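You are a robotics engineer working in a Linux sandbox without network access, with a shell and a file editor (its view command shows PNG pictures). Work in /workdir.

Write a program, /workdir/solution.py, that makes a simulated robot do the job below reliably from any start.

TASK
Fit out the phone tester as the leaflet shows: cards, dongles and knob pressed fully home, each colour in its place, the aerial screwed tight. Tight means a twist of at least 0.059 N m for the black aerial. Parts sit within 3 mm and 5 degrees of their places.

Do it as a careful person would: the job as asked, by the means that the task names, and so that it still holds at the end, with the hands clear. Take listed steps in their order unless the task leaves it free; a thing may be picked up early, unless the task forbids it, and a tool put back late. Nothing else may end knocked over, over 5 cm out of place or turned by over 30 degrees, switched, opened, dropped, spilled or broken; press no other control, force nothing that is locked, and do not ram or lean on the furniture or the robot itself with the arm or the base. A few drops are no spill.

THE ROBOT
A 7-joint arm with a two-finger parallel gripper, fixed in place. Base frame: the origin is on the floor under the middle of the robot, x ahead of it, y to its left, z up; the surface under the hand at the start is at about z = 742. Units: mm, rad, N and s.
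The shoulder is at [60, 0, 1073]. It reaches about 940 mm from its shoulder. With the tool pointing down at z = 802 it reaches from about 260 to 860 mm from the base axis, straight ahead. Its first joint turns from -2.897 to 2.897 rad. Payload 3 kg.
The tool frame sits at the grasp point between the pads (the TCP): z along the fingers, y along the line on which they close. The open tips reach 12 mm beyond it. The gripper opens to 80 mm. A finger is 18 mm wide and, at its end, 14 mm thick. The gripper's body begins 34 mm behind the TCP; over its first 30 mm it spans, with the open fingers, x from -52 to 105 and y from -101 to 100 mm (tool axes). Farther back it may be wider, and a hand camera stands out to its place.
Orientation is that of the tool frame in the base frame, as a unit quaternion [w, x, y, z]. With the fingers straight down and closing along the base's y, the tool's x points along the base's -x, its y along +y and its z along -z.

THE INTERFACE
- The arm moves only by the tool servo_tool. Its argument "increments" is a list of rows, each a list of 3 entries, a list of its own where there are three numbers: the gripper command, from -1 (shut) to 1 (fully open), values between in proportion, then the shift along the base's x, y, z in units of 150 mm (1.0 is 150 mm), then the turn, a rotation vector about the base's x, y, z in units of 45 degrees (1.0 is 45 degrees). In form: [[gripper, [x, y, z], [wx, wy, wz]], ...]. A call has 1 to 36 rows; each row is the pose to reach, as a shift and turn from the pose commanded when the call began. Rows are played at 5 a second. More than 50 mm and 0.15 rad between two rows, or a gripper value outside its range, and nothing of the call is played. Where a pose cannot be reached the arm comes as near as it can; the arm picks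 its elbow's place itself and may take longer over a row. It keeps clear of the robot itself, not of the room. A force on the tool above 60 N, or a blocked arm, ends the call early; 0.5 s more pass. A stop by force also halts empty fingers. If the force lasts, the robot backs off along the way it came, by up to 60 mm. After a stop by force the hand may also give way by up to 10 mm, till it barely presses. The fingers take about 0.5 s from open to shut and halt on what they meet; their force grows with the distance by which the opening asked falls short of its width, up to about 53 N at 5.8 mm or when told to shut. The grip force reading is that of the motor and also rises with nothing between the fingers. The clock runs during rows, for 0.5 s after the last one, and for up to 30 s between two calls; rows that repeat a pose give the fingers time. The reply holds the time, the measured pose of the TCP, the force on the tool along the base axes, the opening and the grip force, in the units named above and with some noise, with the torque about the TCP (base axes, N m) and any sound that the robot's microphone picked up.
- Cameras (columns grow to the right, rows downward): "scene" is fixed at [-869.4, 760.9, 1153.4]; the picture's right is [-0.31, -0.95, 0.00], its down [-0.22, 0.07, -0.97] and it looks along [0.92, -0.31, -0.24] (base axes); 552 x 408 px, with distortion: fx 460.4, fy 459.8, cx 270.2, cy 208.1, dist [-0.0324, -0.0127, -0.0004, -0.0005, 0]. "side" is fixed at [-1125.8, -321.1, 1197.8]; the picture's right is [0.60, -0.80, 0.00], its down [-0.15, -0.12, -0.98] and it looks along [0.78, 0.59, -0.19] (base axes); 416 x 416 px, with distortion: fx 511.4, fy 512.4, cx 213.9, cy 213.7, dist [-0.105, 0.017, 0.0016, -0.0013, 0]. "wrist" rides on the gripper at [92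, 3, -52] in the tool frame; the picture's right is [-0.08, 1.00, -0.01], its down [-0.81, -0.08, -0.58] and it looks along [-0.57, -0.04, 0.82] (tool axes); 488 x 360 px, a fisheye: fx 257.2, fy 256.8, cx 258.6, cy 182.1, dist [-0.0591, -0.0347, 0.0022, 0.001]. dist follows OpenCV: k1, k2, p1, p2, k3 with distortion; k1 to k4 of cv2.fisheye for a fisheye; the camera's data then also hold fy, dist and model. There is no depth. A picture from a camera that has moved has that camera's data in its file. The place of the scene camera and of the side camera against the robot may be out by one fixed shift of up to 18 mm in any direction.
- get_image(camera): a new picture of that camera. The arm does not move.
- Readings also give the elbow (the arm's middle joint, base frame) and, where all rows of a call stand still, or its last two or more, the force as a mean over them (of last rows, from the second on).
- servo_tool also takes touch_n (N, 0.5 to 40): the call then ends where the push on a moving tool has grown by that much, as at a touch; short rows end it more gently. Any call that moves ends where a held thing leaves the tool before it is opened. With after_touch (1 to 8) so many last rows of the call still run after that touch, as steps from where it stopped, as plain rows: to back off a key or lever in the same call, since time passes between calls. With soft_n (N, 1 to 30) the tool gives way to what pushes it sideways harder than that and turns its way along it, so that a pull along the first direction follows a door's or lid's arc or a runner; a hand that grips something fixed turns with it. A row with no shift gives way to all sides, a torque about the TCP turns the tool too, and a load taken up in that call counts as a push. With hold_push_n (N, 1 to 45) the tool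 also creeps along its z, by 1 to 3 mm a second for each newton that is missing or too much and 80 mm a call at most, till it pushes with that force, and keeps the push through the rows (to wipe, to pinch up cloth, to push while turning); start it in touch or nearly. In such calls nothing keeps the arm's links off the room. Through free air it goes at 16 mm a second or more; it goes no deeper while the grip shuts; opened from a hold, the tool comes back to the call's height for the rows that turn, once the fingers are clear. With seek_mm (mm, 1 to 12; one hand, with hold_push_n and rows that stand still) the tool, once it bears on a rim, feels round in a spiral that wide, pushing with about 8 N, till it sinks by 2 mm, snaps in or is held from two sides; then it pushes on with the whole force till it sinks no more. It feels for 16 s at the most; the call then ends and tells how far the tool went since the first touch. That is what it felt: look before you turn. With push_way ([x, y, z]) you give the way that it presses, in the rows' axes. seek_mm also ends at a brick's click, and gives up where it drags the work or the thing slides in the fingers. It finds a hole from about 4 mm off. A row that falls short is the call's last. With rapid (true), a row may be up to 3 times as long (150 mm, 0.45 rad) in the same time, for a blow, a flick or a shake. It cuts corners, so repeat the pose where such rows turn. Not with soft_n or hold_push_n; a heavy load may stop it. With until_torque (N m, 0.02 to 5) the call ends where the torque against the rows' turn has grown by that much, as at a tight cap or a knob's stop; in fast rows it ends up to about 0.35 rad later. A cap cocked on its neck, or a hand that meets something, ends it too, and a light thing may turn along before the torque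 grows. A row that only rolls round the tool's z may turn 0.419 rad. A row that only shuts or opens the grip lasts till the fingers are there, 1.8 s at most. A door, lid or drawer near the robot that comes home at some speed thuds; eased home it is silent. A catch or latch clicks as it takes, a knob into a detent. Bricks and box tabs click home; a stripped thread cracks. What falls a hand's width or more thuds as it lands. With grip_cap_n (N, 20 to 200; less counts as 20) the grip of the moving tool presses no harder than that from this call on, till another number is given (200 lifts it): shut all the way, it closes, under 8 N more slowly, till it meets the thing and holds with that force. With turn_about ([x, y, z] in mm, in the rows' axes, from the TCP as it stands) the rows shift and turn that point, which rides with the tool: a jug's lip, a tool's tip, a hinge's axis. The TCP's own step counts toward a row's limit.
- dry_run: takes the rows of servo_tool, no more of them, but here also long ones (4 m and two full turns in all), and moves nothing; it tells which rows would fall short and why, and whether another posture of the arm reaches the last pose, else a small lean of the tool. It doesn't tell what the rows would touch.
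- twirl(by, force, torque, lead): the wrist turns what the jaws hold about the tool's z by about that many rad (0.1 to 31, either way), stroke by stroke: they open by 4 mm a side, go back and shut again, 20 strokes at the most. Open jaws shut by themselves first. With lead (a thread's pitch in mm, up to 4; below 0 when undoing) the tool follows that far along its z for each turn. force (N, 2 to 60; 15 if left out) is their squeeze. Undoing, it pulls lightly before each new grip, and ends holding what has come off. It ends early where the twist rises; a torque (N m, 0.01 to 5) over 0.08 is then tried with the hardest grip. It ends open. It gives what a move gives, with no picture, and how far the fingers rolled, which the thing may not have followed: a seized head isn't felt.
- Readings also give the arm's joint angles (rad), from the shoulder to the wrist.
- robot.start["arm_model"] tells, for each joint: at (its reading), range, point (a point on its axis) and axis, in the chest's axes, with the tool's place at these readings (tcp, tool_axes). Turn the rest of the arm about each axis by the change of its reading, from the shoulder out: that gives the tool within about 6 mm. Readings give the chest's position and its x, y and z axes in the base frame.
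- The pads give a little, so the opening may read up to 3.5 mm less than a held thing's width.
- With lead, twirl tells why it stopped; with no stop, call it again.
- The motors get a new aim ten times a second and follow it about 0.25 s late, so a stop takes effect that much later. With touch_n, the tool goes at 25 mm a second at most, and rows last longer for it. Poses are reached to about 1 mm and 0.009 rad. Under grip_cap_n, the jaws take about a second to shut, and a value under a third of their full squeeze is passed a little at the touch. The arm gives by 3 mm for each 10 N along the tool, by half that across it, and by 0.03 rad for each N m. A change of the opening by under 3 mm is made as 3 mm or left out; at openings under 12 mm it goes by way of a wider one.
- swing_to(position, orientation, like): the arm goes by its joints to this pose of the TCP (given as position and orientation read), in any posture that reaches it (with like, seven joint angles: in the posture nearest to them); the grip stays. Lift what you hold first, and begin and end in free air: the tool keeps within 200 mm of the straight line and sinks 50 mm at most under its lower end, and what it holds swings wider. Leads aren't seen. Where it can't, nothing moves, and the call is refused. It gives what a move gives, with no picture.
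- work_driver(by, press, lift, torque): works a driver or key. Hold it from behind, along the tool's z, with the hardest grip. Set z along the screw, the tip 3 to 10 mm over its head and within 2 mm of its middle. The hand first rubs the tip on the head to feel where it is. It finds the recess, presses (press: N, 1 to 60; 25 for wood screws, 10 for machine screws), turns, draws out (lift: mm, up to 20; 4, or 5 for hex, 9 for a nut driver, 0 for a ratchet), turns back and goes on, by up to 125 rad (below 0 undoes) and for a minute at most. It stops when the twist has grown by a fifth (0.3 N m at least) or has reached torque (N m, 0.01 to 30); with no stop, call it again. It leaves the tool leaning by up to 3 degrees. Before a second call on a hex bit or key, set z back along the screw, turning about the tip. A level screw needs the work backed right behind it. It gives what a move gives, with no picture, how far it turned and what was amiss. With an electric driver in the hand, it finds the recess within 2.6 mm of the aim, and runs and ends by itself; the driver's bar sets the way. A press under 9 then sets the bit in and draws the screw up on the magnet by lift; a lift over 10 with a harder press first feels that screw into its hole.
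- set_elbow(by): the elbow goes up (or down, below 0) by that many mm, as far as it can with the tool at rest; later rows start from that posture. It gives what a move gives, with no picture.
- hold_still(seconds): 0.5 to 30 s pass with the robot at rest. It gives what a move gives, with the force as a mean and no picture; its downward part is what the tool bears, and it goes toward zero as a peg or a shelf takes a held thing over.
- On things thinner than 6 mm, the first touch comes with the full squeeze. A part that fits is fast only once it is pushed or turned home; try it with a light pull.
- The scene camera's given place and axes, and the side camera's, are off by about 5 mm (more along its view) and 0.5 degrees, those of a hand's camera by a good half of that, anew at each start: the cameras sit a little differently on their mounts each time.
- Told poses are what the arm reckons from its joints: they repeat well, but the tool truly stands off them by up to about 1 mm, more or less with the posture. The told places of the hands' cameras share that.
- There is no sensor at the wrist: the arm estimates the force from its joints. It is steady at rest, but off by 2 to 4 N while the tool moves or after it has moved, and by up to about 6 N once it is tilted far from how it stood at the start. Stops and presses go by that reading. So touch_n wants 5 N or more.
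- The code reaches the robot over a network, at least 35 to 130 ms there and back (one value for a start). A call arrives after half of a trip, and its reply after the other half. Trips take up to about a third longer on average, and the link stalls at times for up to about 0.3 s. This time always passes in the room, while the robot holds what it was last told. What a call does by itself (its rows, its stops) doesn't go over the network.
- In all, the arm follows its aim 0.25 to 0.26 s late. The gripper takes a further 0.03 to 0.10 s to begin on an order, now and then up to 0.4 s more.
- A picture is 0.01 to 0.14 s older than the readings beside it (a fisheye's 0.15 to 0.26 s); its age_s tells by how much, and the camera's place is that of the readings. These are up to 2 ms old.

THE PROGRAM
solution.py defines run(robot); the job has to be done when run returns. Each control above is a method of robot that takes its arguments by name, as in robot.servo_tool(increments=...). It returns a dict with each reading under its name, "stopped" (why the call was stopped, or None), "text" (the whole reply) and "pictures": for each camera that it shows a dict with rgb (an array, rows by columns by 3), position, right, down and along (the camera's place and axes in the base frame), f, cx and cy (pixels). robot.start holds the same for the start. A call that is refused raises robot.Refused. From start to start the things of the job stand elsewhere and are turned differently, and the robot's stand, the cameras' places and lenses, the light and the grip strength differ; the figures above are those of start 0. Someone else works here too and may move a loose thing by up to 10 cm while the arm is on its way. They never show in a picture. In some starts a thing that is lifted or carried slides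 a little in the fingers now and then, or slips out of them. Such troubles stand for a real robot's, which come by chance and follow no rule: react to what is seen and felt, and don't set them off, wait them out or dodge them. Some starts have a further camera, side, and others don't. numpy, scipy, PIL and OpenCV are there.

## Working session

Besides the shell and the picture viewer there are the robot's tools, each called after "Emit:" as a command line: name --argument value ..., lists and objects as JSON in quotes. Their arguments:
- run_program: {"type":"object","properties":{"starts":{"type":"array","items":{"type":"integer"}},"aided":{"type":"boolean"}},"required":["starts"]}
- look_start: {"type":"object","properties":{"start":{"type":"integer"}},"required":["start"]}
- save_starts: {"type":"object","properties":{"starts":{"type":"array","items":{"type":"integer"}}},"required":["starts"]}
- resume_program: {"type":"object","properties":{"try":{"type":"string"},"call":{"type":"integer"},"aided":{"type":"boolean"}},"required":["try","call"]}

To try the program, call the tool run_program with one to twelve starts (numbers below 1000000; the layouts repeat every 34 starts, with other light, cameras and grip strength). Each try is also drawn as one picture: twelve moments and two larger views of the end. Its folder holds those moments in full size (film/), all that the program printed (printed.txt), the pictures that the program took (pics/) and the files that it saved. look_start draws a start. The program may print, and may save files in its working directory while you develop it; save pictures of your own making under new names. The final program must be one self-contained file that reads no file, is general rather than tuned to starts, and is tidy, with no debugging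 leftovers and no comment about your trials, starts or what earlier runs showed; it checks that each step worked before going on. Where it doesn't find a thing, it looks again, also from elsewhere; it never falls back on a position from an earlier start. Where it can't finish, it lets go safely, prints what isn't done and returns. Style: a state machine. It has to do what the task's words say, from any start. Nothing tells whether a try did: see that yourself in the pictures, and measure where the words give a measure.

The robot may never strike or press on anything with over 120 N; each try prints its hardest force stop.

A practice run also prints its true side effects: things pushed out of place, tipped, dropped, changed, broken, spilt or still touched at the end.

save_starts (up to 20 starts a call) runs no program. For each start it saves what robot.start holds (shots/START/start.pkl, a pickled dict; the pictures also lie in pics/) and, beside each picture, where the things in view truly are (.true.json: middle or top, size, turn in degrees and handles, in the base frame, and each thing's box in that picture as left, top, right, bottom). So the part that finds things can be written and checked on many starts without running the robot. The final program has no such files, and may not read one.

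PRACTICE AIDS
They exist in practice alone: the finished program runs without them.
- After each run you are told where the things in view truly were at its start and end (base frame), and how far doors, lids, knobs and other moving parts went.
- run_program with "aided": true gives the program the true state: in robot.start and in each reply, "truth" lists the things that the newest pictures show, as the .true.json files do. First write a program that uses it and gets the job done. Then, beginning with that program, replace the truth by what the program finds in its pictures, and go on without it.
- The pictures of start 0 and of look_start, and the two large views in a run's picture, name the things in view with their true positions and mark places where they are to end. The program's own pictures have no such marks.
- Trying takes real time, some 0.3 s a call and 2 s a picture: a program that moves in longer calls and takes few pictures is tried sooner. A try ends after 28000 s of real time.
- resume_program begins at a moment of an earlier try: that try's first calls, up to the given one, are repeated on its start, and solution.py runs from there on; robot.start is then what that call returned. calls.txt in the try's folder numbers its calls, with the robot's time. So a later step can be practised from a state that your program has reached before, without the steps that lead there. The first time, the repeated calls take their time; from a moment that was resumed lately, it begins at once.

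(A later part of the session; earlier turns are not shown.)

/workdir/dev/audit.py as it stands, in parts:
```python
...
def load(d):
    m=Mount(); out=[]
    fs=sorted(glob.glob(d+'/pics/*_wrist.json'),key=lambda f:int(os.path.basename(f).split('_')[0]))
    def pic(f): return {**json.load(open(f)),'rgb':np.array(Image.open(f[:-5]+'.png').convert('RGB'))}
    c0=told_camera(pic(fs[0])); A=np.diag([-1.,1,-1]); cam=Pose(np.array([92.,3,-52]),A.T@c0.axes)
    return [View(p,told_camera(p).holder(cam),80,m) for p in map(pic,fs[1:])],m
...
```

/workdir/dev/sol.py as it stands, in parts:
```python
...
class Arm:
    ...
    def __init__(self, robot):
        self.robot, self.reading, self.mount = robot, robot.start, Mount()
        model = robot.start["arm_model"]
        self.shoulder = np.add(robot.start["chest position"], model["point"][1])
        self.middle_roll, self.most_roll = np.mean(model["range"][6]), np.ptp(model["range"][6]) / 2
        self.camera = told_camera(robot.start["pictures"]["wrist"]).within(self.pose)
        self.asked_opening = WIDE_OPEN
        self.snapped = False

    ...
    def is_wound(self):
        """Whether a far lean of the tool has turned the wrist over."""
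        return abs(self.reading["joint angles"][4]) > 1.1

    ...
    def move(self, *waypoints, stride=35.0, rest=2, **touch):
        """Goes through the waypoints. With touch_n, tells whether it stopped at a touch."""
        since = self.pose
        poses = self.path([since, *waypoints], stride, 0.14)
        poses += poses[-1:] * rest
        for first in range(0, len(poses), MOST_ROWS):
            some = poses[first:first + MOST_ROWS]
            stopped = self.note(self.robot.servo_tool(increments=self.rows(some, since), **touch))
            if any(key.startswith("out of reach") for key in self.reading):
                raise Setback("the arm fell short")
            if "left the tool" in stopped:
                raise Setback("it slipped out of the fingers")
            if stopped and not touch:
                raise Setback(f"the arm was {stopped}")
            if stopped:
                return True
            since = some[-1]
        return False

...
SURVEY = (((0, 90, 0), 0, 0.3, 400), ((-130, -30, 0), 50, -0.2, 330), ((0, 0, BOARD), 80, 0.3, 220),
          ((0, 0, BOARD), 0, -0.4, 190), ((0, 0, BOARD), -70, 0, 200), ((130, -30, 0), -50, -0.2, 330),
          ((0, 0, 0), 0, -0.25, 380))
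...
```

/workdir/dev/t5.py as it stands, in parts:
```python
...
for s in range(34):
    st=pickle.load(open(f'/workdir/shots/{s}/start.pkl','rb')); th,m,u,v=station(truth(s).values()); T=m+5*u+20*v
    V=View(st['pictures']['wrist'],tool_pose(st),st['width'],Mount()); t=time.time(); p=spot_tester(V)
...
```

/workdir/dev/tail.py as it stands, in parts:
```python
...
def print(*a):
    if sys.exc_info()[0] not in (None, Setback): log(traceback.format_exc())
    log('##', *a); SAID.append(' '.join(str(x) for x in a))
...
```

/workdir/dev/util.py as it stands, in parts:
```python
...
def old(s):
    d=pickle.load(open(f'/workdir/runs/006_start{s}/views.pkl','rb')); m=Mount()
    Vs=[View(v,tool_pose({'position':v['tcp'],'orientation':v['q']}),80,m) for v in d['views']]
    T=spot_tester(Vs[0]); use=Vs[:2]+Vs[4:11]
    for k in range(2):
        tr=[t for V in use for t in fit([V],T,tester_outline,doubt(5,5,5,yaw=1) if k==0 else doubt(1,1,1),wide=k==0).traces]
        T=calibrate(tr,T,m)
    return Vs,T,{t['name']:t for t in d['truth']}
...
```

Emit:
run_program --starts '[231,232,233,234,235,236,237,238,245,262,263,264]'

```text
start 231: the program ran to its end; ended at 597 s after 315 calls; force stops 0; side effects: none; picture: runs/042_start231/film.png
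truly, at the start (base frame, mm): green test card middle [84.0, 591.0, 773.0], turned -79.0 degrees; red test card middle [93.0, 544.0, 773.0], turned 101.0 degrees; black test card middle [67.0, 683.0, 773.0], turned -79.0 degrees; blue test card middle [76.0, 637.0, 773.0], turned -79.0 degrees; yellow dongle middle [439.0, 706.0, 776.0], turned 101.0 degrees; purple dongle middle [431.0, 752.0, 776.0], turned 101.0 degrees; white dongle middle [457.0, 614.0, 776.0], turned 101.0 degrees; orange dongle middle [448.0, 660.0, 776.0], turned 101.0 degrees; black aerial middle [324.0, 538.0, 789.0], turned 11.0 degrees; silver knob middle [363.0, 605.0, 752.0], turned 45.0 degrees
truly, at the end (base frame, mm): green test card middle [181.0, 685.0, 797.0], turned 11.0 degrees; red test card middle [217.0, 692.0, 797.0], turned 11.0 degrees; black test card middle [253.0, 699.0, 797.0], turned 11.0 degrees; blue test card middle [290.0, 706.0, 797.0], turned 11.0 degrees; yellow dongle middle [193.0, 621.0, 797.0], turned 11.0 degrees; purple dongle middle [229.0, 628.0, 797.0], turned 11.0 degrees; white dongle middle [266.0, 634.0, 797.0], turned 11.0 degrees; orange dongle middle [302.0, 641.0, 797.0], turned 10.0 degrees; black aerial middle [331.0, 719.0, 817.0], turned -153.0 degrees; silver knob middle [343.0, 653.0, 783.0], turned 134.0 degrees; tester leaflet middle [232.0, 937.0, 879.0], turned 19.0 degrees; duster middle [611.0, 716.0, 765.0], its own corners [[641.0, 732.0, 745.0], [568.0, 792.0, 745.0], [622.0, 790.0, 765.0], [656.0, 621.0, 745.0]], 19% lying open
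The tester is fitted out.

start 232: the program ran to its end; ended at 596 s after 305 calls; force stops 1, the hardest at 60 N; side effects: none; picture: runs/042_start232/film.png
truly, at the start (base frame, mm): green test card middle [29.0, 586.0, 772.0], turned -84.0 degrees; red test card middle [34.0, 542.0, 772.0], turned 96.0 degrees; black test card middle [20.0, 672.0, 772.0], turned -84.0 degrees; blue test card middle [25.0, 629.0, 772.0], turned -84.0 degrees; yellow dongle middle [397.0, 625.0, 775.0], turned 96.0 degrees; orange dongle middle [392.0, 669.0, 775.0], turned 96.0 degrees; white dongle middle [402.0, 581.0, 775.0], turned 96.0 degrees; purple dongle middle [388.0, 713.0, 775.0], turned 96.0 degrees; black aerial middle [266.0, 503.0, 787.0], turned 5.0 degrees; silver knob middle [334.0, 750.0, 752.0], turned -126.0 degrees; duster middle [564.0, 666.0, 766.0], its own corners [[595.0, 681.0, 745.0], [527.0, 746.0, 746.0], [581.0, 739.0, 766.0], [602.0, 568.0, 745.0]], 19% lying open
truly, at the end (base frame, mm): green test card middle [138.0, 669.0, 794.0], turned 6.0 degrees; red test card middle [172.0, 672.0, 794.0], turned 6.0 degrees; black test card middle [207.0, 676.0, 794.0], turned 6.0 degrees; blue test card middle [241.0, 680.0, 794.0], turned 6.0 degrees; yellow dongle middle [145.0, 607.0, 794.0], turned 6.0 degrees; orange dongle middle [179.0, 611.0, 794.0], turned 7.0 degrees; white dongle middle [213.0, 615.0, 794.0], turned 7.0 degrees; purple dongle middle [248.0, 619.0, 794.0], turned 6.0 degrees; black aerial middle [280.0, 689.0, 813.0], turned -69.0 degrees; silver knob middle [287.0, 627.0, 781.0], turned -65.0 degrees; tester leaflet middle [232.0, 943.0, 876.0], turned -9.0 degrees; duster middle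 [564.0, 666.0, 766.0], its own corners [[595.0, 681.0, 745.0], [527.0, 746.0, 746.0], [581.0, 739.0, 766.0], [602.0, 568.0, 745.0]], 19% lying open
The tester is fitted out.

start 233: the program ran to its end; ended at 728 s after 376 calls; force stops 0; side effects: none; picture: runs/042_start233/film.png
truly, at the start (base frame, mm): green test card middle [131.0, 679.0, 761.0], turned 90.0 degrees; red test card middle [131.0, 634.0, 761.0], turned -90.0 degrees; black test card middle [132.0, 588.0, 761.0], turned 90.0 degrees; blue test card middle [131.0, 724.0, 761.0], turned 90.0 degrees; yellow dongle middle [501.0, 635.0, 763.0], turned 90.0 degrees; purple dongle middle [501.0, 726.0, 763.0], turned 90.0 degrees; white dongle middle [502.0, 590.0, 763.0], turned 90.0 degrees; orange dongle middle [501.0, 681.0, 763.0], turned 90.0 degrees; black aerial middle [357.0, 537.0, 776.0], turned 0.0 degrees; silver knob middle [248.0, 549.0, 740.0], turned -45.0 degrees
truly, at the end (base frame, mm): green test card middle [246.0, 706.0, 784.0], turned 0.0 degrees; red test card middle [281.0, 706.0, 784.0], turned 0.0 degrees; black test card middle [317.0, 707.0, 783.0], turned 0.0 degrees; blue test card middle [353.0, 708.0, 784.0], turned 0.0 degrees; yellow dongle middle [246.0, 643.0, 783.0], turned 0.0 degrees; purple dongle middle [282.0, 643.0, 783.0], turned -180.0 degrees; white dongle middle [317.0, 644.0, 783.0], turned 1.0 degrees; orange dongle middle [353.0, 644.0, 783.0], turned -179.0 degrees; black aerial middle [394.0, 713.0, 803.0], turned 109.0 degrees; silver knob middle [394.0, 648.0, 770.0], turned 16.0 degrees; tester leaflet middle [377.0, 909.0, 875.0], turned 2.0 degrees; duster middle [671.0, 660.0, 754.0], its own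 corners [[704.0, 671.0, 733.0], [643.0, 743.0, 734.0], [696.0, 731.0, 754.0], [699.0, 559.0, 733.0]], 19% lying open
INSERT green card: it did not go in
The tester is fitted out.

start 234: the program ran to its end; ended at 618 s after 305 calls; force stops 0; side effects: none; picture: runs/042_start234/film.png
truly, at the start (base frame, mm): green test card middle [54.0, 633.0, 770.0], turned -129.0 degrees; red test card middle [84.0, 669.0, 770.0], turned 51.0 degrees; black test card middle [114.0, 707.0, 770.0], turned -129.0 degrees; blue test card middle [23.0, 595.0, 770.0], turned -129.0 degrees; yellow dongle middle [401.0, 473.0, 773.0], turned -129.0 degrees; orange dongle middle [340.0, 399.0, 773.0], turned -129.0 degrees; white dongle middle [310.0, 361.0, 773.0], turned 51.0 degrees; purple dongle middle [371.0, 436.0, 773.0], turned 51.0 degrees; black aerial middle [167.0, 416.0, 786.0], turned -39.0 degrees; silver knob middle [402.0, 289.0, 748.0], turned 145.0 degrees
truly, at the end (base frame, mm): green test card middle [187.0, 621.0, 794.0], turned -39.0 degrees; red test card middle [216.0, 598.0, 794.0], turned -39.0 degrees; black test card middle [245.0, 574.0, 794.0], turned -39.0 degrees; blue test card middle [274.0, 550.0, 794.0], turned -39.0 degrees; yellow dongle middle [145.0, 569.0, 793.0], turned -39.0 degrees; orange dongle middle [174.0, 546.0, 793.0], turned 140.0 degrees; white dongle middle [203.0, 522.0, 793.0], turned -39.0 degrees; purple dongle middle [232.0, 498.0, 793.0], turned -39.0 degrees; black aerial middle [312.0, 527.0, 814.0], turned 168.0 degrees; silver knob middle [269.0, 473.0, 780.0], turned -155.0 degrees; tester leaflet middle [407.0, 692.0, 882.0], turned -51.0 degrees; duster middle [488.0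, 310.0, 763.0], its own corners [[520.0, 298.0, 741.0], [519.0, 394.0, 742.0], [551.0, 349.0, 763.0], [444.0, 215.0, 741.0]], 19% lying open
The tester is fitted out.

start 235: the program ran to its end; ended at 1019 s after 581 calls; force stops 0; side effects: none; picture: runs/042_start235/film.png
truly, at the start (base frame, mm): green test card middle [573.0, 453.0, 767.0], turned 52.0 degrees; red test card middle [515.0, 380.0, 767.0], turned 52.0 degrees; black test card middle [602.0, 489.0, 767.0], turned -128.0 degrees; blue test card middle [545.0, 417.0, 767.0], turned 52.0 degrees; yellow dongle middle [892.0, 259.0, 770.0], turned -128.0 degrees; purple dongle middle [834.0, 186.0, 770.0], turned -128.0 degrees; white dongle middle [805.0, 149.0, 770.0], turned 52.0 degrees; orange dongle middle [863.0, 223.0, 770.0], turned 52.0 degrees; black aerial middle [660.0, 201.0, 783.0], turned -38.0 degrees; silver knob middle [438.0, 392.0, 746.0], turned 26.0 degrees
truly, at the end (base frame, mm): green test card middle [679.0, 404.0, 791.0], turned -38.0 degrees; red test card middle [707.0, 382.0, 790.0], turned -38.0 degrees; black test card middle [736.0, 359.0, 790.0], turned -38.0 degrees; blue test card middle [765.0, 336.0, 791.0], turned -38.0 degrees; yellow dongle middle [657.0, 340.0, 789.0], turned -45.0 degrees; purple dongle middle [667.0, 330.0, 790.0], turned 140.0 degrees; white dongle middle [695.0, 308.0, 790.0], turned -39.0 degrees; orange dongle middle [724.0, 285.0, 790.0], turned -39.0 degrees; black aerial middle [802.0, 314.0, 810.0], turned 145.0 degrees; silver knob middle [760.0, 261.0, 777.0], turned 41.0 degrees; tester leaflet middle [952.0, 501.0, 879.0], turned -43.0 degrees; duster middle [982.0, 99.0, 759.0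], its own corners [[1015.0, 87.0, 739.0], [1012.0, 182.0, 739.0], [1046.0, 139.0, 759.0], [940.0, 3.0, 739.0]], 19% lying open
INSERT yellow dongle: it went down beside its place
The tester is fitted out.

start 236: the program ran to its end; ended at 634 s after 347 calls; force stops 0; side effects: none; picture: runs/042_start236/film.png
truly, at the start (base frame, mm): green test card middle [305.0, 561.0, 762.0], turned 77.0 degrees; red test card middle [315.0, 605.0, 762.0], turned 77.0 degrees; black test card middle [284.0, 473.0, 762.0], turned -103.0 degrees; blue test card middle [295.0, 518.0, 762.0], turned 77.0 degrees; yellow dongle middle [654.0, 431.0, 765.0], turned 77.0 degrees; orange dongle middle [665.0, 475.0, 765.0], turned 77.0 degrees; white dongle middle [644.0, 387.0, 765.0], turned 77.0 degrees; purple dongle middle [675.0, 519.0, 765.0], turned 77.0 degrees; black aerial middle [481.0, 372.0, 777.0], turned -21.0 degrees; silver knob middle [380.0, 382.0, 742.0], turned -83.0 degrees
truly, at the end (base frame, mm): green test card middle [423.0, 561.0, 785.0], turned -14.0 degrees; red test card middle [458.0, 553.0, 785.0], turned -13.0 degrees; black test card middle [492.0, 545.0, 785.0], turned -13.0 degrees; blue test card middle [527.0, 536.0, 785.0], turned -13.0 degrees; yellow dongle middle [409.0, 500.0, 784.0], turned -14.0 degrees; orange dongle middle [443.0, 491.0, 784.0], turned -14.0 degrees; white dongle middle [478.0, 483.0, 784.0], turned -14.0 degrees; purple dongle middle [512.0, 475.0, 785.0], turned -14.0 degrees; black aerial middle [568.0, 532.0, 804.0], turned -99.0 degrees; silver knob middle [553.0, 469.0, 772.0], turned -38.0 degrees; tester leaflet middle [548.0, 770.0, 872.0], turned -16.0 degrees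; duster middle [825.0, 415.0, 755.0], its own corners [[860.0, 417.0, 735.0], [818.0, 502.0, 735.0], [866.0, 477.0, 755.0], [828.0, 310.0, 735.0]], 19% lying open
The tester is fitted out.

start 237: the program ran to its end; ended at 650 s after 340 calls; force stops 0; side effects: none; picture: runs/042_start237/film.png
truly, at the start (base frame, mm): green test card middle [219.0, 659.0, 767.0], turned 89.0 degrees; red test card middle [217.0, 527.0, 767.0], turned 89.0 degrees; black test card middle [219.0, 615.0, 767.0], turned -91.0 degrees; blue test card middle [218.0, 572.0, 767.0], turned 89.0 degrees; yellow dongle middle [588.0, 566.0, 770.0], turned 89.0 degrees; purple dongle middle [589.0, 610.0, 770.0], turned -91.0 degrees; white dongle middle [587.0, 522.0, 770.0], turned 89.0 degrees; orange dongle middle [589.0, 654.0, 770.0], turned -91.0 degrees; black aerial middle [442.0, 470.0, 782.0], turned -1.0 degrees; silver knob middle [332.0, 492.0, 748.0], turned 162.0 degrees
truly, at the end (base frame, mm): green test card middle [337.0, 640.0, 790.0], turned -1.0 degrees; red test card middle [371.0, 640.0, 789.0], turned -1.0 degrees; black test card middle [405.0, 639.0, 790.0], turned -1.0 degrees; blue test card middle [439.0, 639.0, 790.0], turned -1.0 degrees; yellow dongle middle [335.0, 579.0, 789.0], turned -1.0 degrees; purple dongle middle [370.0, 579.0, 789.0], turned -1.0 degrees; white dongle middle [404.0, 578.0, 789.0], turned -1.0 degrees; orange dongle middle [439.0, 578.0, 789.0], turned -1.0 degrees; black aerial middle [480.0, 644.0, 808.0], turned -123.0 degrees; silver knob middle [479.0, 581.0, 777.0], turned -138.0 degrees; tester leaflet middle [534.0, 879.0, 873.0], turned -17.0 degrees; duster middle [759.0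, 586.0, 761.0], its own corners [[792.0, 596.0, 741.0], [732.0, 670.0, 741.0], [785.0, 656.0, 761.0], [784.0, 484.0, 741.0]], 19% lying open
The tester is fitted out.

start 238: the program ran to its end; ended at 78 s after 175 calls; force stops 0; side effects: none; picture: runs/042_start238/film.png
truly, at the start (base frame, mm): green test card middle [-6.0, 685.0, 771.0], turned 102.0 degrees; red test card middle [13.0, 593.0, 771.0], turned 102.0 degrees; black test card middle [-16.0, 731.0, 771.0], turned -78.0 degrees; blue test card middle [3.0, 640.0, 771.0], turned 102.0 degrees; yellow dongle middle [356.0, 762.0, 774.0], turned 102.0 degrees; orange dongle middle [346.0, 808.0, 774.0], turned -78.0 degrees; white dongle middle [366.0, 716.0, 774.0], turned 102.0 degrees; purple dongle middle [375.0, 670.0, 774.0], turned -78.0 degrees; black aerial middle [243.0, 592.0, 787.0], turned 12.0 degrees; silver knob middle [25.0, 498.0, 750.0], turned -90.0 degrees
truly, at the end (base frame, mm): green test card middle [-6.0, 685.0, 771.0], turned 102.0 degrees; red test card middle [13.0, 593.0, 771.0], turned 102.0 degrees; black test card middle [-16.0, 731.0, 771.0], turned -78.0 degrees; blue test card middle [3.0, 640.0, 771.0], turned 102.0 degrees; yellow dongle middle [356.0, 762.0, 774.0], turned 102.0 degrees; orange dongle middle [346.0, 808.0, 774.0], turned -78.0 degrees; white dongle middle [366.0, 716.0, 774.0], turned 102.0 degrees; purple dongle middle [375.0, 670.0, 774.0], turned -78.0 degrees; black aerial middle [243.0, 592.0, 787.0], turned 12.0 degrees; silver knob middle [25.0, 498.0, 750.0], turned -90.0 degrees
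SURVEY bench: the arm fell short
SURVEY bench: it found no way there; nothing moved
SURVEY bench: it found no way there; nothing moved
SURVEY bench: it found no way there; nothing moved
SURVEY bench: it found no way there; nothing moved
SURVEY bench: it found no way there; nothing moved
SURVEY bench: it found no way there; nothing moved
SURVEY bench: it found no way there; nothing moved
SURVEY bench: it found no way there; nothing moved
SURVEY bench: it found no way there; nothing moved
WITHDRAW bench: it found no way there; nothing moved
Not done: everything.

start 245: the program ran to its end; ended at 1006 s after 491 calls; force stops 0; side effects: none; picture: runs/042_start245/film.png
truly, at the start (base frame, mm): green test card middle [183.0, 633.0, 773.0], turned 94.0 degrees; red test card middle [180.0, 677.0, 773.0], turned -86.0 degrees; black test card middle [190.0, 544.0, 773.0], turned 94.0 degrees; blue test card middle [187.0, 589.0, 773.0], turned 94.0 degrees; yellow dongle middle [559.0, 571.0, 776.0], turned -86.0 degrees; orange dongle middle [552.0, 660.0, 776.0], turned 94.0 degrees; white dongle middle [556.0, 615.0, 776.0], turned -86.0 degrees; purple dongle middle [549.0, 705.0, 776.0], turned 94.0 degrees; black aerial middle [418.0, 507.0, 788.0], turned 4.0 degrees; silver knob middle [615.0, 688.0, 753.0], turned -29.0 degrees
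truly, at the end (base frame, mm): green test card middle [297.0, 668.0, 796.0], turned 4.0 degrees; red test card middle [332.0, 671.0, 796.0], turned 4.0 degrees; black test card middle [367.0, 674.0, 796.0], turned 4.0 degrees; blue test card middle [402.0, 676.0, 796.0], turned 4.0 degrees; yellow dongle middle [302.0, 606.0, 796.0], turned 4.0 degrees; orange dongle middle [337.0, 609.0, 796.0], turned -176.0 degrees; white dongle middle [372.0, 611.0, 796.0], turned -176.0 degrees; purple dongle middle [407.0, 614.0, 796.0], turned -175.0 degrees; black aerial middle [442.0, 685.0, 815.0], turned -98.0 degrees; silver knob middle [447.0, 621.0, 783.0], turned -60.0 degrees; tester leaflet middle [357.0, 930.0, 888.0], turned -11.0 degrees; duster middle [724.0, 651.0, 767.0], its own corners [[756.0, 664.0, 746.0], [690.0, 732.0, 747.0], [744.0, 723.0, 767.0], [758.0, 552.0, 746.0]], 19% lying open
INSERT knob: it went down beside its place
SWEEP knob: the hand met something
The tester is fitted out.

start 262: the program ran to its end; ended at 581 s after 296 calls; force stops 0; side effects: none; picture: runs/042_start262/film.png
truly, at the start (base frame, mm): green test card middle [55.0, 566.0, 771.0], turned -86.0 degrees; red test card middle [49.0, 660.0, 771.0], turned 94.0 degrees; black test card middle [58.0, 517.0, 771.0], turned -86.0 degrees; blue test card middle [52.0, 612.0, 771.0], turned -86.0 degrees; yellow dongle middle [424.0, 588.0, 774.0], turned 94.0 degrees; purple dongle middle [419.0, 683.0, 774.0], turned 94.0 degrees; white dongle middle [422.0, 636.0, 774.0], turned -86.0 degrees; orange dongle middle [427.0, 541.0, 774.0], turned -86.0 degrees; black aerial middle [282.0, 474.0, 787.0], turned -2.0 degrees; silver knob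 middle [287.0, 531.0, 750.0], turned 27.0 degrees
truly, at the end (base frame, mm): green test card middle [162.0, 647.0, 795.0], turned 4.0 degrees; red test card middle [199.0, 649.0, 795.0], turned 4.0 degrees; black test card middle [236.0, 652.0, 795.0], turned 4.0 degrees; blue test card middle [273.0, 654.0, 795.0], turned 4.0 degrees; yellow dongle middle [166.0, 581.0, 795.0], turned 4.0 degrees; purple dongle middle [203.0, 583.0, 795.0], turned 4.0 degrees; white dongle middle [240.0, 585.0, 795.0], turned -176.0 degrees; orange dongle middle [277.0, 588.0, 795.0], turned -176.0 degrees; black aerial middle [316.0, 663.0, 815.0], turned -131.0 degrees; silver knob middle [320.0, 595.0, 781.0], turned 73.0 degrees; tester leaflet middle [182.0, 872.0, 865.0], turned -4.0 degrees; duster middle [593.0, 624.0, 763.0], its own corners [[625.0, 636.0, 743.0], [560.0, 705.0, 743.0], [614.0, 695.0, 763.0], [626.0, 524.0, 743.0]], 19% lying open
The tester is fitted out.

start 263: the program ran to its end; ended at 687 s after 344 calls; force stops 0; side effects: none; picture: runs/042_start263/film.png
truly, at the start (base frame, mm): green test card middle [133.0, 580.0, 771.0], turned 90.0 degrees; red test card middle [132.0, 534.0, 771.0], turned 90.0 degrees; black test card middle [133.0, 626.0, 771.0], turned -90.0 degrees; blue test card middle [132.0, 488.0, 771.0], turned 90.0 degrees; yellow dongle middle [503.0, 578.0, 773.0], turned 90.0 degrees; orange dongle middle [502.0, 486.0, 773.0], turned -90.0 degrees; white dongle middle [503.0, 624.0, 773.0], turned 90.0 degrees; purple dongle middle [502.0, 532.0, 773.0], turned -90.0 degrees; black aerial middle [357.0, 436.0, 786.0], turned 0.0 degrees; silver knob middle [444.0, 475.0, 750.0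], turned 154.0 degrees
truly, at the end (base frame, mm): green test card middle [247.0, 607.0, 794.0], turned 0.0 degrees; red test card middle [283.0, 606.0, 794.0], turned 0.0 degrees; black test card middle [319.0, 607.0, 793.0], turned 0.0 degrees; blue test card middle [355.0, 606.0, 793.0], turned 0.0 degrees; yellow dongle middle [247.0, 543.0, 793.0], turned 0.0 degrees; orange dongle middle [282.0, 543.0, 793.0], turned 179.0 degrees; white dongle middle [318.0, 543.0, 793.0], turned 0.0 degrees; purple dongle middle [354.0, 543.0, 793.0], turned 179.0 degrees; black aerial middle [397.0, 612.0, 813.0], turned 117.0 degrees; silver knob middle [396.0, 546.0, 780.0], turned -116.0 degrees; tester leaflet middle [330.0, 844.0, 868.0], turned -5.0 degrees; duster middle [673.0, 555.0, 763.0], its own corners [[706.0, 565.0, 743.0], [645.0, 638.0, 743.0], [698.0, 625.0, 763.0], [699.0, 453.0, 743.0]], 19% lying open
The tester is fitted out.

start 264: the program ran to its end; ended at 637 s after 346 calls; force stops 0; side effects: none; picture: runs/042_start264/film.png
truly, at the start (base frame, mm): green test card middle [254.0, 504.0, 770.0], turned -103.0 degrees; red test card middle [244.0, 462.0, 770.0], turned 77.0 degrees; black test card middle [274.0, 588.0, 770.0], turned -103.0 degrees; blue test card middle [264.0, 547.0, 770.0], turned -103.0 degrees; yellow dongle middle [604.0, 378.0, 772.0], turned 77.0 degrees; purple dongle middle [634.0, 504.0, 772.0], turned 77.0 degrees; white dongle middle [624.0, 462.0, 772.0], turned -103.0 degrees; orange dongle middle [614.0, 420.0, 772.0], turned -103.0 degrees; black aerial middle [450.0, 357.0, 784.0], turned -13.0 degrees; silver knob middle [427.0, 400.0, 751.0], turned 126.0 degrees
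truly, at the end (base frame, mm): green test card middle [386.0, 545.0, 792.0], turned -13.0 degrees; red test card middle [419.0, 538.0, 792.0], turned -13.0 degrees; black test card middle [451.0, 530.0, 792.0], turned -13.0 degrees; blue test card middle [484.0, 522.0, 792.0], turned -13.0 degrees; yellow dongle middle [372.0, 487.0, 791.0], turned -13.0 degrees; purple dongle middle [405.0, 479.0, 791.0], turned -13.0 degrees; white dongle middle [438.0, 472.0, 791.0], turned 167.0 degrees; orange dongle middle [471.0, 464.0, 791.0], turned 167.0 degrees; black aerial middle [524.0, 519.0, 810.0], turned -34.0 degrees; silver knob middle [510.0, 458.0, 779.0], turned -160.0 degrees; tester leaflet middle [587.0, 696.0, 884.0], turned 0.0 degrees; duster middle [785.0, 403.0, 764.0], its own corners [[820.0, 406.0, 744.0], [777.0, 490.0, 744.0], [826.0, 466.0, 764.0], [788.0, 298.0, 744.0]], 19% lying open
The tester is fitted out.
```

```bash
cd /workdir
cat runs/042_start238/calls.txt | awk '{printf "%s:%s:%s ", $1,$2,substr($4,1,3)}' | cut -c1-900; echo; ls runs/042_start238/pics | grep png | tr '\n' ' '
```

```text
1:0.1:get 2:4.6:dry 3:4.8:dry 4:4.9:dry 5:5.0:dry 6:5.1:dry 7:5.3:dry 8:5.4:dry 9:5.5:dry 10:5.6:dry 11:5.8:dry 12:5.9:dry 13:6.0:dry 14:6.1:dry 15:6.3:dry 16:6.4:dry 17:6.6:dry 18:6.7:dry 19:6.8:dry 20:6.9:dry 21:7.1:dry 22:7.2:dry 23:7.3:dry 24:7.5:dry 25:7.6:dry 26:7.7:dry 27:7.9:dry 28:8.0:dry 29:8.1:dry 30:8.2:dry 31:8.4:dry 32:8.5:dry 33:8.7:dry 34:8.8:dry 35:8.9:dry 36:9.0:dry 37:9.2:dry 38:9.3:dry 39:9.4:dry 40:9.6:dry 41:9.8:dry 42:9.8:dry 43:10.0:dry 44:10.1:dry 45:10.3:dry 46:10.4:dry 47:10.5:dry 48:10.6:dry 49:10.8:dry 50:10.9:dry 51:11.1:dry 52:11.2:dry 53:11.3:dry 54:11.4:dry 55:11.6:dry 56:11.7:dry 57:11.8:dry 58:11.9:dry 59:12.1:dry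 60:12.2:dry 61:12.3:dry 62:12.4:dry 63:12.6:dry 64:12.7:dry 65:12.9:dry 66:13.0:dry 67:13.1:dry 68:13.2:dry 69:13.4:dry 70:13.5:dry 71:13.7:dry 72:13.8:dry 73:13.9:dry 74:14.0:dry 75:14.2:dry 76:14.3:dry 77:14.4:dry 78:14.5:dry 79:14.7:dry 80:

000_scene.png 000_side.png 000_wrist.png 001_wrist.png 117_wrist.png 124_wrist.png 131_wrist.png 138_wrist.png 145_wrist.png 152_wrist.png 159_wrist.png 166_wrist.png 173_wrist.png 
```

View /workdir/runs/042_start238/film.png

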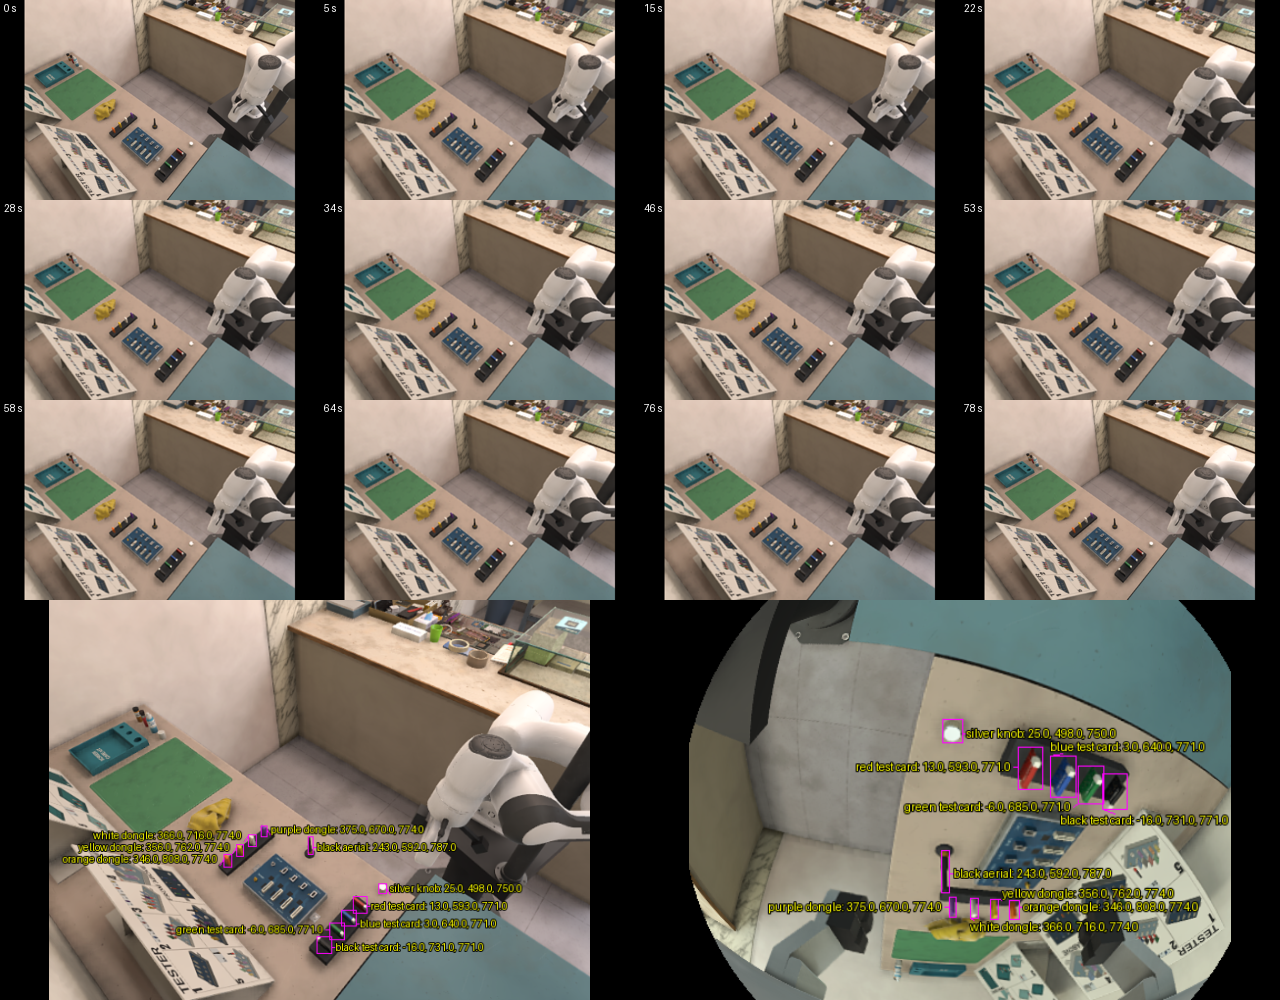

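Emit:
save_starts --starts '[238,204,212]'

```text
shots/238: start.pkl, pics/000_scene.true.json, pics/000_wrist.true.json, pics/000_side.true.json
shots/204: start.pkl, pics/000_scene.true.json, pics/000_wrist.true.json, pics/000_side.true.json
shots/212: start.pkl, pics/000_scene.true.json, pics/000_wrist.true.json, pics/000_side.true.json
```

```bash
cd /workdir/dev && python3 - <<'E'
from util import *
for s in (238,204,212):
    st=pickle.load(open(f'/workdir/shots/{s}/start.pkl','rb')); print(s,st['position'],st['orientation'],st['joint angles'],st['elbow'])
print(st['arm_model']['range'])
# number of dry runs before the first move, and start postures, over all tries
seen={}
for f in glob.glob('/workdir/runs/0[34]*/calls.txt'):
    L=[l.split()[-1] for l in open(f)]
    if len(L)>100: seen.setdefault(int(f.split('_start')[1].split('/')[0].split('_')[0])%34,[]).append(L.index('servo_tool')-1)
print({k:v for k,v in sorted(seen.items()) if max(v)>1})
for s in range(34):
    st=pickle.load(open(f'/workdir/shots/{s}/start.pkl','rb')); q=st['joint angles']
    if abs(q[6]+.785)>2.3: print(s,st['position'],q)
E
sed -n 108,125p ../runs/042_start238/calls.txt | awk '{printf "%s:%s:%s ", $1,$2,$4}'
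```

```text
238 [-110.5, 361.4, 1059.6] [-0.001, 0.003, 1.0, -0.001] [0.895, -0.827, 0.979, 2.503, 0.696, 1.269, 1.445] [-119.9, -115.0, 1321.0]
204 [365.3, 403.7, 1089.0] [0.0, 0.0, 1.0, 0.0] [0.906, -0.136, 0.017, 2.18, 0.002, 1.098, 0.922] [83.1, 31.1, 1397.1]
212 [-168.6, 454.7, 998.2] [0.0, 0.0, 1.0, 0.0] [1.585, -0.026, 0.45, 2.299, 0.016, 0.867, 2.025] [23.1, 65.0, 1391.0]
[[-2.86234, 2.86234], [-1.72788, 1.72788], [-2.86234, 2.86234], [0.10472, 3.03687], [-2.86234, 2.86234], [-0.57596, 3.12414], [-3.64774, 2.07694]]
{0: [1, 110, 1]}
0 [-160.8, 473.8, 999.7] [1.986, 0.012, 0.021, 2.25, 0.0, 0.878, 2.007]
7 [-18.4, 429.4, 1075.3] [1.045, -0.428, 0.653, 2.412, 0.288, 1.094, 1.518]
13 [86.0, 510.6, 1013.6] [1.464, -0.04, 0.056, 2.276, 0.003, 0.906, 1.517]
18 [-140.2, 428.0, 1049.0] [1.838, -0.201, 0.166, 2.353, 0.038, 0.988, 1.979]
20 [-16.7, 485.7, 1028.8] [0.702, -0.218, 0.998, 2.316, 0.223, 0.956, 1.559]
24 [-165.6, 455.9, 1095.8] [1.918, -0.136, 0.106, 2.159, 0.016, 1.117, 2.019]
25 [17.7, 493.3, 992.1] [1.333, -0.056, 0.323, 2.353, 0.024, 0.843, 1.639]
29 [-21.7, 423.5, 985.2] [0.983, -0.314, 0.784, 2.555, 0.298, 0.836, 1.536]
108:18.5:dry_run 109:18.7:dry_run 110:18.8:dry_run 111:18.9:dry_run 112:21.8:servo_tool 113:21.9:get_image 114:26.1:dry_run 115:26.2:dry_run 116:26.3:dry_run 117:27.6:servo_tool 118:27.8:get_image 119:32.3:dry_run 120:32.4:dry_run 121:32.5:dry_run 122:33.9:servo_tool 123:34.0:get_image 124:38.4:dry_run 125:38.5:dry_run 
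```

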